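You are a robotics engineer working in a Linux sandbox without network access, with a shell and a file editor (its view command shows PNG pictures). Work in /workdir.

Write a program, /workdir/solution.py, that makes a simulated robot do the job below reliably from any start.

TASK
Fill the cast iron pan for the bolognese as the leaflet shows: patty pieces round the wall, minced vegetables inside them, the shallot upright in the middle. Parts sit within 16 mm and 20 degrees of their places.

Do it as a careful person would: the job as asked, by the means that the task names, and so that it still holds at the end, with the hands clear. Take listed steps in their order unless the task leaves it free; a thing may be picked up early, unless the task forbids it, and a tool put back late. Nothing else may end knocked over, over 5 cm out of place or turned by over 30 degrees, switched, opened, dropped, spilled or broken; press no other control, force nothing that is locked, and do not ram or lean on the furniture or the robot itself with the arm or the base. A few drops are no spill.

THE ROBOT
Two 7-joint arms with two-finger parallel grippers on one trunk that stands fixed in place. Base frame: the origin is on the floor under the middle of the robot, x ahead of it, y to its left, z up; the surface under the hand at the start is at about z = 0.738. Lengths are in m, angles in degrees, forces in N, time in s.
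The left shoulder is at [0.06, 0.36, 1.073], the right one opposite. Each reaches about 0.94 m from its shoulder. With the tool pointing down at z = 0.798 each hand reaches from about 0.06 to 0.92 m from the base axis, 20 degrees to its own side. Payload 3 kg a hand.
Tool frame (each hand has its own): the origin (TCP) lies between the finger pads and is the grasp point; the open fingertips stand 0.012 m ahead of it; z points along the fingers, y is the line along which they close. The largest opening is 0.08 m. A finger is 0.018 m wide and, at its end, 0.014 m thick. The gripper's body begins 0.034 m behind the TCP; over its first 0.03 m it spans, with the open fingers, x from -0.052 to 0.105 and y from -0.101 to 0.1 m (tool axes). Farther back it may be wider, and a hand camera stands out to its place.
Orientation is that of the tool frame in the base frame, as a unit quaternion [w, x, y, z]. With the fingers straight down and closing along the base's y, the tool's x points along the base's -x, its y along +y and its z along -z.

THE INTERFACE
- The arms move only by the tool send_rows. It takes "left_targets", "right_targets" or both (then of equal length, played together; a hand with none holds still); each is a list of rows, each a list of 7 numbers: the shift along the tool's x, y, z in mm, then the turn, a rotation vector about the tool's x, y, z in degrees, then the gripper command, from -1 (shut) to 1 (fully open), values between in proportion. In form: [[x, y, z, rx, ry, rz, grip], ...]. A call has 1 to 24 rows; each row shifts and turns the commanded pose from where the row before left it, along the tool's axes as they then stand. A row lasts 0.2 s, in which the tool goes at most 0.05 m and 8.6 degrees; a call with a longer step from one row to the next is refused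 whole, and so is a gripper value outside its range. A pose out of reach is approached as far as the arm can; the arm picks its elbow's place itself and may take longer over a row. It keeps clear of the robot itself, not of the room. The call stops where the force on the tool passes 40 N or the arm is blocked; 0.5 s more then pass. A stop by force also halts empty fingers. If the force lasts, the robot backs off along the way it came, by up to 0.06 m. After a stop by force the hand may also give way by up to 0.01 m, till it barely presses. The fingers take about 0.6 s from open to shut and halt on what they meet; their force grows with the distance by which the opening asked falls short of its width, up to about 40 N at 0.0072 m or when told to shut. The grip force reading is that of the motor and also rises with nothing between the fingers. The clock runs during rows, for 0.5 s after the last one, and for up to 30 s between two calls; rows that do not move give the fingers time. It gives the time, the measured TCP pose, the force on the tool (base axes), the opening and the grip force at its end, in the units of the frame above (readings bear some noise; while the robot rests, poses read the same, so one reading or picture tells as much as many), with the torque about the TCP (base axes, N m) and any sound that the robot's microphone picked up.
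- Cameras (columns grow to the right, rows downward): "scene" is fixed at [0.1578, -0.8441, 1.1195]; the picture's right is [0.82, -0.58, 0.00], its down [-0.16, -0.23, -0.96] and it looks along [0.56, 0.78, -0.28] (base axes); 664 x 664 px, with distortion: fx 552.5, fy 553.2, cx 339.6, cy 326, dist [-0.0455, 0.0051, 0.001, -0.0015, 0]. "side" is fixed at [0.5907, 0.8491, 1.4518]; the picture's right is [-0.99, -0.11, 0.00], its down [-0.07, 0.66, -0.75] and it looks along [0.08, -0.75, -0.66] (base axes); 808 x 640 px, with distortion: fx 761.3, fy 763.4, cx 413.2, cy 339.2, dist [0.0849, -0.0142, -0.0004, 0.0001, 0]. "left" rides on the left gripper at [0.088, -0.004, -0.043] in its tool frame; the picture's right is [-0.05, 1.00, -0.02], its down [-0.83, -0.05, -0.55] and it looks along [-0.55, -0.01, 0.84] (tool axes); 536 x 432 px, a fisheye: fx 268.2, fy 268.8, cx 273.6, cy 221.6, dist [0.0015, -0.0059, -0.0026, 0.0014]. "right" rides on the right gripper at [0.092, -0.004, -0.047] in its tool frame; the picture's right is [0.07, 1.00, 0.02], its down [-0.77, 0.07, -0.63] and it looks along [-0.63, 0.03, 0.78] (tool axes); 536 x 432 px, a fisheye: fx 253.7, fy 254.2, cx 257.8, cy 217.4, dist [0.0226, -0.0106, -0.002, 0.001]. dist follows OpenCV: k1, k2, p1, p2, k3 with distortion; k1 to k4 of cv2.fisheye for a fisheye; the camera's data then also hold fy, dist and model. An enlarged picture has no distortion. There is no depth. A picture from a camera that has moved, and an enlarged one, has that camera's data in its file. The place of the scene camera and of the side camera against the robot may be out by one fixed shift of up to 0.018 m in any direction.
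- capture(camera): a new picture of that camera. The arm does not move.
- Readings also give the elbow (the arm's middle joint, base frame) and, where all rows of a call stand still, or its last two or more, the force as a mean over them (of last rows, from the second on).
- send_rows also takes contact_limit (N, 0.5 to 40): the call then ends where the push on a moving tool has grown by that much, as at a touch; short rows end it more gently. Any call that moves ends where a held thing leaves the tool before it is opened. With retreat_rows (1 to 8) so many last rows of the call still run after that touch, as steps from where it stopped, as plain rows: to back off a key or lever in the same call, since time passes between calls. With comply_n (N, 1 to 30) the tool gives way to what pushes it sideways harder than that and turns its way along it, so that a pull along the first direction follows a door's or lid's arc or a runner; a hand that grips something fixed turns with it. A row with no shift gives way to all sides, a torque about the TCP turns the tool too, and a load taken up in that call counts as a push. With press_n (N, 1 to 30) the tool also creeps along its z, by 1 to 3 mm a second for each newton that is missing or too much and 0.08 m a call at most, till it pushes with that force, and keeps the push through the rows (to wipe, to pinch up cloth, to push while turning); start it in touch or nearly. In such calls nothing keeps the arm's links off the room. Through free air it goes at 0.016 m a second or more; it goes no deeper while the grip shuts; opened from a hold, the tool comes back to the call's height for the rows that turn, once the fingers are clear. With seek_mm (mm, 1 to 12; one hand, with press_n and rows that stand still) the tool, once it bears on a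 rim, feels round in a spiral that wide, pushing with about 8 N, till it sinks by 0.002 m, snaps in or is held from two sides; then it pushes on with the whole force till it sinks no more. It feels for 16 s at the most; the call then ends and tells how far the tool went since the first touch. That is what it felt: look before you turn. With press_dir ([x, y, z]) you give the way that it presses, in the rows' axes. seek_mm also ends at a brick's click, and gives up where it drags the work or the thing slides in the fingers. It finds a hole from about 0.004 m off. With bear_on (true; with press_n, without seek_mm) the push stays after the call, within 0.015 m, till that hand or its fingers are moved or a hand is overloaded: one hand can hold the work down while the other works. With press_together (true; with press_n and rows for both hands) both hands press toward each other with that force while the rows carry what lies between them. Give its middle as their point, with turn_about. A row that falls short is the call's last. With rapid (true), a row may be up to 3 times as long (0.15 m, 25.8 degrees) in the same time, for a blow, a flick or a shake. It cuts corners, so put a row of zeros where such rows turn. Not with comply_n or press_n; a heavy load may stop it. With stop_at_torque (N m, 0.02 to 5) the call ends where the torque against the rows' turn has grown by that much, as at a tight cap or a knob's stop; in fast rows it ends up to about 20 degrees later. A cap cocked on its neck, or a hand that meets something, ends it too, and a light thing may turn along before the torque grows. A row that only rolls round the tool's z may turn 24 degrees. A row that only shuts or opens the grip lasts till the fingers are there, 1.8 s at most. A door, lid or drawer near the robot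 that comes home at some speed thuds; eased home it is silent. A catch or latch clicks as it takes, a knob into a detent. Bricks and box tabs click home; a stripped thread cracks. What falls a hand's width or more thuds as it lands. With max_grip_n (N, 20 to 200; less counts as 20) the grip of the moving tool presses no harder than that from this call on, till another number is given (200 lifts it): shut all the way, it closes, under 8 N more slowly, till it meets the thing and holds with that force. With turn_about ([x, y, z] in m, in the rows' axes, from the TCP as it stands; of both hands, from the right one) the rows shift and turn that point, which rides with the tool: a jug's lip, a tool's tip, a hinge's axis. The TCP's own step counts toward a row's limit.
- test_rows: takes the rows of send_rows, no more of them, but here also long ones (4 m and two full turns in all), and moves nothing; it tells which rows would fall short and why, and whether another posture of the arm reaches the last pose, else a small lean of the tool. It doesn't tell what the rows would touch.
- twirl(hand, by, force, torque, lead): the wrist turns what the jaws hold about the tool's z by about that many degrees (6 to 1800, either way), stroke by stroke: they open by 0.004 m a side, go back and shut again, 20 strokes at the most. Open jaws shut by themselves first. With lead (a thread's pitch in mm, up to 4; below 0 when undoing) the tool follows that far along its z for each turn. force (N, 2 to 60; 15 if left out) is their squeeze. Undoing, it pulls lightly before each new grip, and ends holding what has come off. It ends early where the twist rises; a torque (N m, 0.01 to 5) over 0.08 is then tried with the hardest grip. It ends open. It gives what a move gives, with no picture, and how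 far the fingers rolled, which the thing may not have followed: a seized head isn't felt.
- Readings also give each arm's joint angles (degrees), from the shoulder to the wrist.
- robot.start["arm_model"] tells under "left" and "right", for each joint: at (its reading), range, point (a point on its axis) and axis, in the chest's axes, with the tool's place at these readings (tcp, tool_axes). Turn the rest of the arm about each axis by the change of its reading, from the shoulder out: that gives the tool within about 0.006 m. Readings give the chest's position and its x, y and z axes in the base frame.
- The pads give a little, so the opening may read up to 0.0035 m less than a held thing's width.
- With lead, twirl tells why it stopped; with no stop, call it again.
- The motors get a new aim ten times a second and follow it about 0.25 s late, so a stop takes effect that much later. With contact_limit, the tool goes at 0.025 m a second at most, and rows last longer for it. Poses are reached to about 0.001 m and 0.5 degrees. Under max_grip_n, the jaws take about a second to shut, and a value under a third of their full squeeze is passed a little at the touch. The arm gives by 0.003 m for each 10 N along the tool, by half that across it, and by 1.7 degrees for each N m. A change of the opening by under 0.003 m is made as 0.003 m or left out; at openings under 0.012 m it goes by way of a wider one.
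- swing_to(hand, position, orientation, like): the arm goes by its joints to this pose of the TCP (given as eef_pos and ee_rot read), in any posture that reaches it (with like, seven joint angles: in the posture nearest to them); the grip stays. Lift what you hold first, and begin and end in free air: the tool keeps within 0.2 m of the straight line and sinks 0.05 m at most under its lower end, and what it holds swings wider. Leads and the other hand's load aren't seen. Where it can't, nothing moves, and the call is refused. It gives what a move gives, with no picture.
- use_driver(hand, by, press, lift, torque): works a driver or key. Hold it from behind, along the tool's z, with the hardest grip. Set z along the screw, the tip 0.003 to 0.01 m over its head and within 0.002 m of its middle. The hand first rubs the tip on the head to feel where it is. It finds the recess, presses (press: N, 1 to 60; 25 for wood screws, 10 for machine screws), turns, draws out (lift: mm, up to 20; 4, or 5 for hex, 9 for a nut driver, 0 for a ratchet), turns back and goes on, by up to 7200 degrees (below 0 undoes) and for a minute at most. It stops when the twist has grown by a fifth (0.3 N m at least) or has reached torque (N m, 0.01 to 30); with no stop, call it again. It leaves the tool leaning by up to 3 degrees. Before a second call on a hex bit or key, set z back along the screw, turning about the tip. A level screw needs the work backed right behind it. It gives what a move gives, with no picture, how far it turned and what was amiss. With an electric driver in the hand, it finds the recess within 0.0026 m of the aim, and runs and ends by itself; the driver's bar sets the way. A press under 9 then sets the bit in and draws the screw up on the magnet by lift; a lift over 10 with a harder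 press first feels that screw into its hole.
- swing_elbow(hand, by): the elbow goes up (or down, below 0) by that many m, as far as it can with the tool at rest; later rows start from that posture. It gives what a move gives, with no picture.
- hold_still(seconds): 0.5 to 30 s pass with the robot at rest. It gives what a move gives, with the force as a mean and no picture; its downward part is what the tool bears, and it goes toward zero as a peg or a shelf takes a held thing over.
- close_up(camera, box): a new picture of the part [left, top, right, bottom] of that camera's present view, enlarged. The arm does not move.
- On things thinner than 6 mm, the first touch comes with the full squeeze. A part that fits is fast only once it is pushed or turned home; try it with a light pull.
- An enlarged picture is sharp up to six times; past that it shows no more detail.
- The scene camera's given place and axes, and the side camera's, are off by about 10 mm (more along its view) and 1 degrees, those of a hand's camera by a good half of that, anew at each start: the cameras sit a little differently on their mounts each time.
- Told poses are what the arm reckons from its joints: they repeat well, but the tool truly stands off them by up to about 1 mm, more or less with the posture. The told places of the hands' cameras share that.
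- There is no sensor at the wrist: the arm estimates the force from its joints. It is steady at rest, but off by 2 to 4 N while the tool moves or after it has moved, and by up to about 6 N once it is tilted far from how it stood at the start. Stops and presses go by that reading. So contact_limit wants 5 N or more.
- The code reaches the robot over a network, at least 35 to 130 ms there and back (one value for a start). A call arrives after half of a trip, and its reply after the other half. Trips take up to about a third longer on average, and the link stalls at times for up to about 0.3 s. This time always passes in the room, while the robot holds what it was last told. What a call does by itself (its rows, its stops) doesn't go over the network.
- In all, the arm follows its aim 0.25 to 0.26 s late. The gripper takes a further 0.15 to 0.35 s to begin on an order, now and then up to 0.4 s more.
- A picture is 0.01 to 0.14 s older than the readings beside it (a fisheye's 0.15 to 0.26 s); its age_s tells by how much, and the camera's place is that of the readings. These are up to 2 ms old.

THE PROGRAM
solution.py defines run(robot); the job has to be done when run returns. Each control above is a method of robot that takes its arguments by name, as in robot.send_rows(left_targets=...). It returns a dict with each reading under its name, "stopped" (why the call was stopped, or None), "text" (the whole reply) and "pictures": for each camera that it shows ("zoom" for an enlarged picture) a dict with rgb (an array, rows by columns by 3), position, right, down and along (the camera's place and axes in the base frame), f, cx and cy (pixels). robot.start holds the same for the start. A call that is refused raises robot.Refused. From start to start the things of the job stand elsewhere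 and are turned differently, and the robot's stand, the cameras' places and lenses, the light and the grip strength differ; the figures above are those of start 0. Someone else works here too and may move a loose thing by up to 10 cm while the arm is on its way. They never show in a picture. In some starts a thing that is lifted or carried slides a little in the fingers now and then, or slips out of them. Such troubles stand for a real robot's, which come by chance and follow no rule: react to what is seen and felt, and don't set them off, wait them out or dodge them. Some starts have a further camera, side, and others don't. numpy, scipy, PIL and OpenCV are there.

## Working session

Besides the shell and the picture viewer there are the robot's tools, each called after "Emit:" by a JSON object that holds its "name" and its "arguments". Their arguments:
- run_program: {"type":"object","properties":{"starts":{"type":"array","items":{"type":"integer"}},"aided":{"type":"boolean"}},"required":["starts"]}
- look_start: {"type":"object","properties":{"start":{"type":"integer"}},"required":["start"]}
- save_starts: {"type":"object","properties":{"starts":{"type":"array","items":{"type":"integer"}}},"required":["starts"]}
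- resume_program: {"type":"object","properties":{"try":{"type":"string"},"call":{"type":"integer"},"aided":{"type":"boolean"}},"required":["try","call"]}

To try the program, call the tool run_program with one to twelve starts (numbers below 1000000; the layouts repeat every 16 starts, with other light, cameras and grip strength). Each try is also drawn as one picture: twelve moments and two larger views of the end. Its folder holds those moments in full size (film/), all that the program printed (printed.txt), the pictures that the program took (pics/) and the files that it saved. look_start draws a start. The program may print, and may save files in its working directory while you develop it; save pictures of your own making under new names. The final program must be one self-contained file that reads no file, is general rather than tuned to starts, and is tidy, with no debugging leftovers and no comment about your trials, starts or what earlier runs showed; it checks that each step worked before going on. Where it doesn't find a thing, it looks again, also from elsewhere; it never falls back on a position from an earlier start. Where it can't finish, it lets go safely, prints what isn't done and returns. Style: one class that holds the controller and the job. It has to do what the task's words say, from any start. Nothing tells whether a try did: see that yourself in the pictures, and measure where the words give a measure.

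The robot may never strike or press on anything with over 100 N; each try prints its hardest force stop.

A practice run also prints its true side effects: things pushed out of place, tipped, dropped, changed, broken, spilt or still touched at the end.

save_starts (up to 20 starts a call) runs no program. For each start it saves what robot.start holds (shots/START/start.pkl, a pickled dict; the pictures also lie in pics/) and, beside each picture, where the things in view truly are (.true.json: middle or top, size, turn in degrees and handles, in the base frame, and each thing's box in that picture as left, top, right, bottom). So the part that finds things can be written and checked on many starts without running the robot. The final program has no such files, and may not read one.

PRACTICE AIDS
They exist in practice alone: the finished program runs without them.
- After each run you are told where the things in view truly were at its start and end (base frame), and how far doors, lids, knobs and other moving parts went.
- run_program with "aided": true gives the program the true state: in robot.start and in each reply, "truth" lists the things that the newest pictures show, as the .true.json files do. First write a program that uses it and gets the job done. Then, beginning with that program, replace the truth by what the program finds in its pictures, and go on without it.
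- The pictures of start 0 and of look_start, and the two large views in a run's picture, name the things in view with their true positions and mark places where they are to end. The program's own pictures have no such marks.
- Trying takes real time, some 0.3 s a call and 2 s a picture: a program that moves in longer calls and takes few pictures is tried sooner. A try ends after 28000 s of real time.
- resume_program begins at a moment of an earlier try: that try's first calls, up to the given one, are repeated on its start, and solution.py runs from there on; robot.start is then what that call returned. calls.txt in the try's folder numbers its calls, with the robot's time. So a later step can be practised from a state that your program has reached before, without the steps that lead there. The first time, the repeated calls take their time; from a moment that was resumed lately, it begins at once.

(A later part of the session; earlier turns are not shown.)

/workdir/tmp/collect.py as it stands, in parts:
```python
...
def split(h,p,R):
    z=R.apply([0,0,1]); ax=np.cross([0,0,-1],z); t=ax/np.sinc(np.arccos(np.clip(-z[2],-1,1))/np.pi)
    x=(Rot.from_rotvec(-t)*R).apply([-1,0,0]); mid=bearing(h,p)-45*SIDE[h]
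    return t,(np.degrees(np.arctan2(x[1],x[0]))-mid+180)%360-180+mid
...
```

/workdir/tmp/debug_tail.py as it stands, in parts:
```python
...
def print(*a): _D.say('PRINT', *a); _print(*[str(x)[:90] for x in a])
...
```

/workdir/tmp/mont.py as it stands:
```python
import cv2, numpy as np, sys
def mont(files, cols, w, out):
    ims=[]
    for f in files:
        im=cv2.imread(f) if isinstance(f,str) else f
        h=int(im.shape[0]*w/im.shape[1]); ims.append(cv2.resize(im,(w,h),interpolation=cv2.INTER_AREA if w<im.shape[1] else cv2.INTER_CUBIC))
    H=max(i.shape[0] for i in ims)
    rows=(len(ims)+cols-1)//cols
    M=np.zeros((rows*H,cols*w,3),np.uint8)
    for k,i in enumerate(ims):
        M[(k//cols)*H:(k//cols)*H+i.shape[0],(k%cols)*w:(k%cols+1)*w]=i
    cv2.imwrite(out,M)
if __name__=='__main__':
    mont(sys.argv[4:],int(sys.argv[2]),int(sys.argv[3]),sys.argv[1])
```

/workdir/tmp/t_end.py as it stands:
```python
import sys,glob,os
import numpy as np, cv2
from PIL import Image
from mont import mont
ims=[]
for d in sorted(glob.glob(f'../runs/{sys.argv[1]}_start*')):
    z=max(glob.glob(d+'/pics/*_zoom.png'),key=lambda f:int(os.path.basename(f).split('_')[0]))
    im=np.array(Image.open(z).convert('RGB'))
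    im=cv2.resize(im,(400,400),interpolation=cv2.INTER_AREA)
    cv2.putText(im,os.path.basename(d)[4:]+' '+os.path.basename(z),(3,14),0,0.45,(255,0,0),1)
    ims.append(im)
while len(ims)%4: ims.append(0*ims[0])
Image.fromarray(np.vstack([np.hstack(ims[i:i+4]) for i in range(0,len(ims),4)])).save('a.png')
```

```bash
cd /workdir/tmp; cat > t_final.py <<'E'
import numpy as np
from scipy.optimize import linear_sum_assignment as lsa
D=[.298,.301,.293,.281,.272,.275,.3,.263,.287,.284,.278,.286,.296,.268,.278,.271]
T='''706 1 -88 806 -31 646 82 645 -91 768 87 707 -105 804 29 608 -34 707 104 768 -82 605 31 708 -48 666 22 749 21 707 46 747 -24
658 -194 -94 726 -114 558 -158 713 -282 588 -273 756 -237 663 -87 651 -299 557 -223 758 -170 602 -107 660 -148 618 -168 701 -173 655 -240 696 -221
642 -71 -97 740 -52 712 5 693 -161 538 -91 569 -145 590 18 732 -116 545 -31 628 -172 653 32 646 -25 677 -100 682 -53 635 -117 603 -43
739 -146 -72 836 -147 818 -203 657 -207 640 -146 816 -86 708 -241 766 -52 657 -88 771 -240 705 -52 723 -104 780 -155 708 -179 751 -188 694 -138
684 41 -81 589 57 726 124 749 -27 615 108 635 -46 670 135 596 -2 776 27 696 -55 768 81 688 -1 723 25 716 66 675 83 643 57
669 -13 -83 765 -31 573 5 734 -83 657 81 583 -54 603 58 621 -98 715 71 679 -107 757 27 675 -55 708 -30 704 11 664 30 629 3
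687 -111 -77 595 -165 777 -58 647 -208 661 -9 765 -182 580 -101 709 -214 606 -41 793 -122 730 -13 700 -160 732 -127 652 -145 675 -65 642 -98
632 -36 -92 574 -110 722 -12 541 -60 583 41 627 -130 691 37 682 -114 638 58 722 -70 545 -4 629 -78 670 -60 595 -55 633 5 597 -13
683 -66 -84 748 -140 618 7 632 -154 776 -28 692 -168 585 -46 783 -90 737 21 592 -107 673 35 687 -111 725 -90 647 -94 679 -24 643 -49
724 -46 -81 679 -138 714 52 826 -64 776 44 637 -90 817 -5 741 -146 631 -30 798 -120 659 24 733 -93 766 -62 693 -75 722 -3 685 -30
684 -76 -89 779 -106 622 4 743 -156 737 4 685 -176 589 -48 626 -160 679 24 592 -109 774 -43 680 -33 721 -98 720 -53 683 -120 644 -56
704 -46 -71 803 -46 602 -49 785 -106 624 12 622 -106 672 49 736 -143 785 14 673 -143 733 49 718 -90 659 -37 674 -81 688 -3 748 -55
691 -165 -86 640 -251 625 -87 746 -78 593 -143 701 -268 787 -125 789 -189 595 -204 758 -241 686 -65 687 -119 650 -145 655 -190 695 -210 734 -184
662 -61 -85 614 -145 655 33 725 -132 571 -41 755 -83 600 11 672 -157 751 -24 578 -99 711 20 666 -105 700 -80 628 -86 660 -17 623 -45
723 -90 -96 818 -69 636 -50 712 -185 674 -3 787 -17 732 8 814 -130 658 -162 771 -175 627 -112 728 -46 758 -115 682 -109 717 -134 689 -63
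697 0 -92 607 -26 790 23 690 -97 759 69 750 -82 706 95 790 -35 647 78 639 -74 611 31 696 -44 734 -26 660 -20 702 40 664 21'''
K=['p']*10+list('aeoae')
P=[('p',.705,a) for a in range(0,360,36)]+[(k,.315,60*i) for i,k in enumerate('aeoaeo')]
for L,l in enumerate(T.split('\n')):
    v=np.array(l.split(),float); c,a,X=v[:2],v[2],v[3:].reshape(-1,2)
    C=np.array([[np.linalg.norm(x-c-500*D[L]*r*np.array([np.cos(np.radians(a+t)),np.sin(np.radians(a+t))]))+1e3*(k!=q) for q,r,t in P] for k,x in zip(K,X)])
    e=C[lsa(C)]; print(16000+L,'mean %.1f max %.1f mm'%(e.mean(),e.max()))
E
python3 t_final.py; python3 t_end.py '05[67]'; cd ..; md5sum solution.py runs/05[67]_start*/solution.py | cut -c1-32 | sort | uniq -c; grep -il -E "thud" runs/05[67]*/calls.txt; grep -n -i -E "stop|left the tool" runs/056_start16000/calls.txt | head
```

```text
16000 mean 3.6 max 8.0 mm
16001 mean 2.2 max 4.1 mm
16002 mean 2.4 max 5.0 mm
16003 mean 2.1 max 3.6 mm
16004 mean 2.5 max 5.7 mm
16005 mean 1.3 max 2.9 mm
16006 mean 1.9 max 3.8 mm
16007 mean 1.9 max 3.7 mm
16008 mean 2.4 max 5.7 mm
16009 mean 4.1 max 6.6 mm
16010 mean 2.4 max 4.1 mm
16011 mean 1.5 max 2.7 mm
16012 mean 2.6 max 5.0 mm
16013 mean 1.7 max 3.2 mm
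16014 mean 1.5 max 2.6 mm
16015 mean 3.4 max 7.0 mm
     17 3b7578d6bfad4bf6c2a751d5171d9423
```

View /workdir/tmp/a.png

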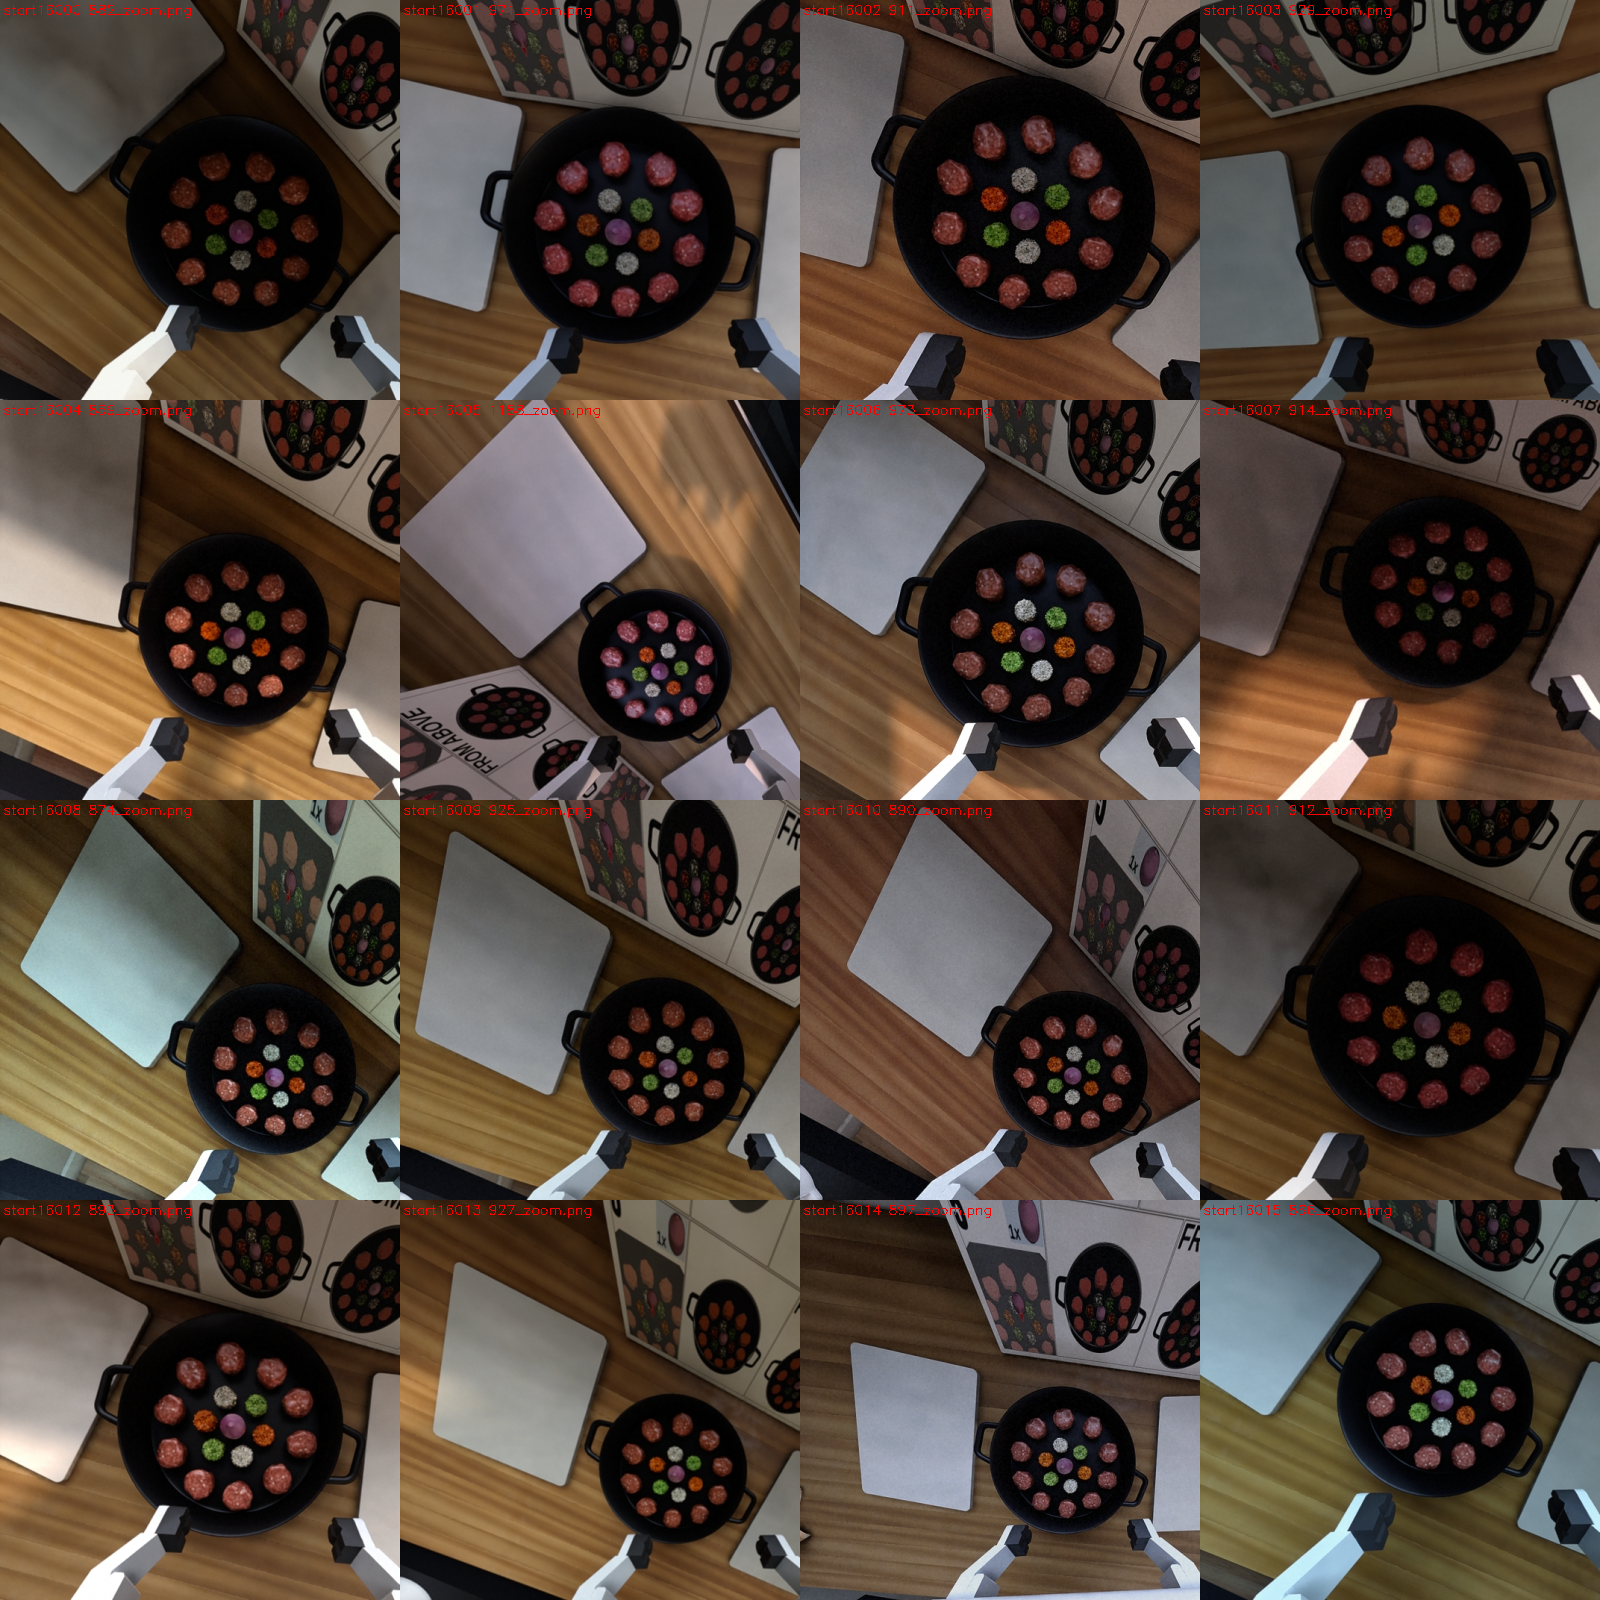

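View /workdir/runs/056_start16000/film.png

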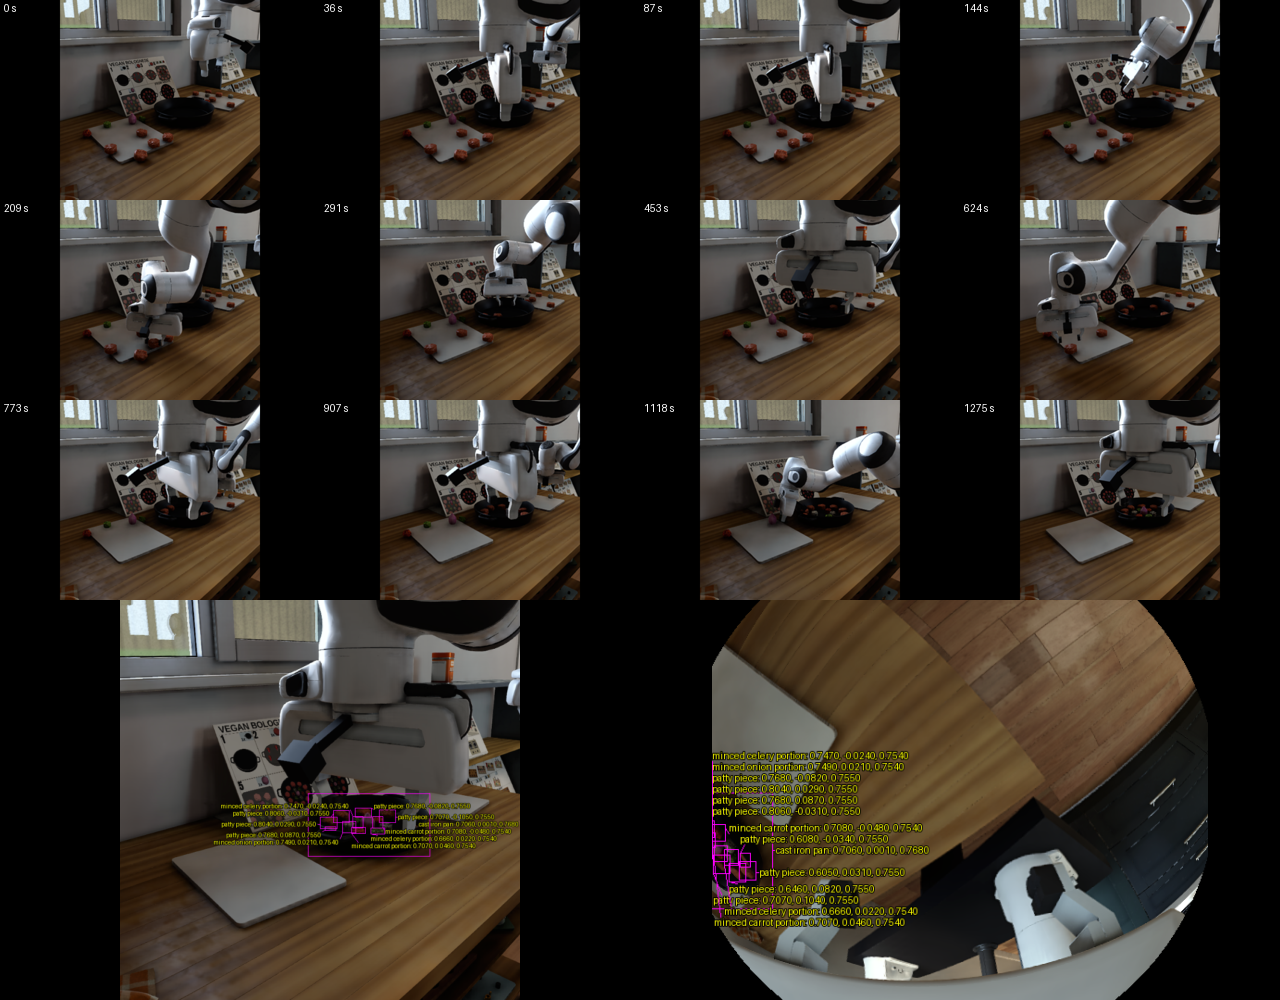

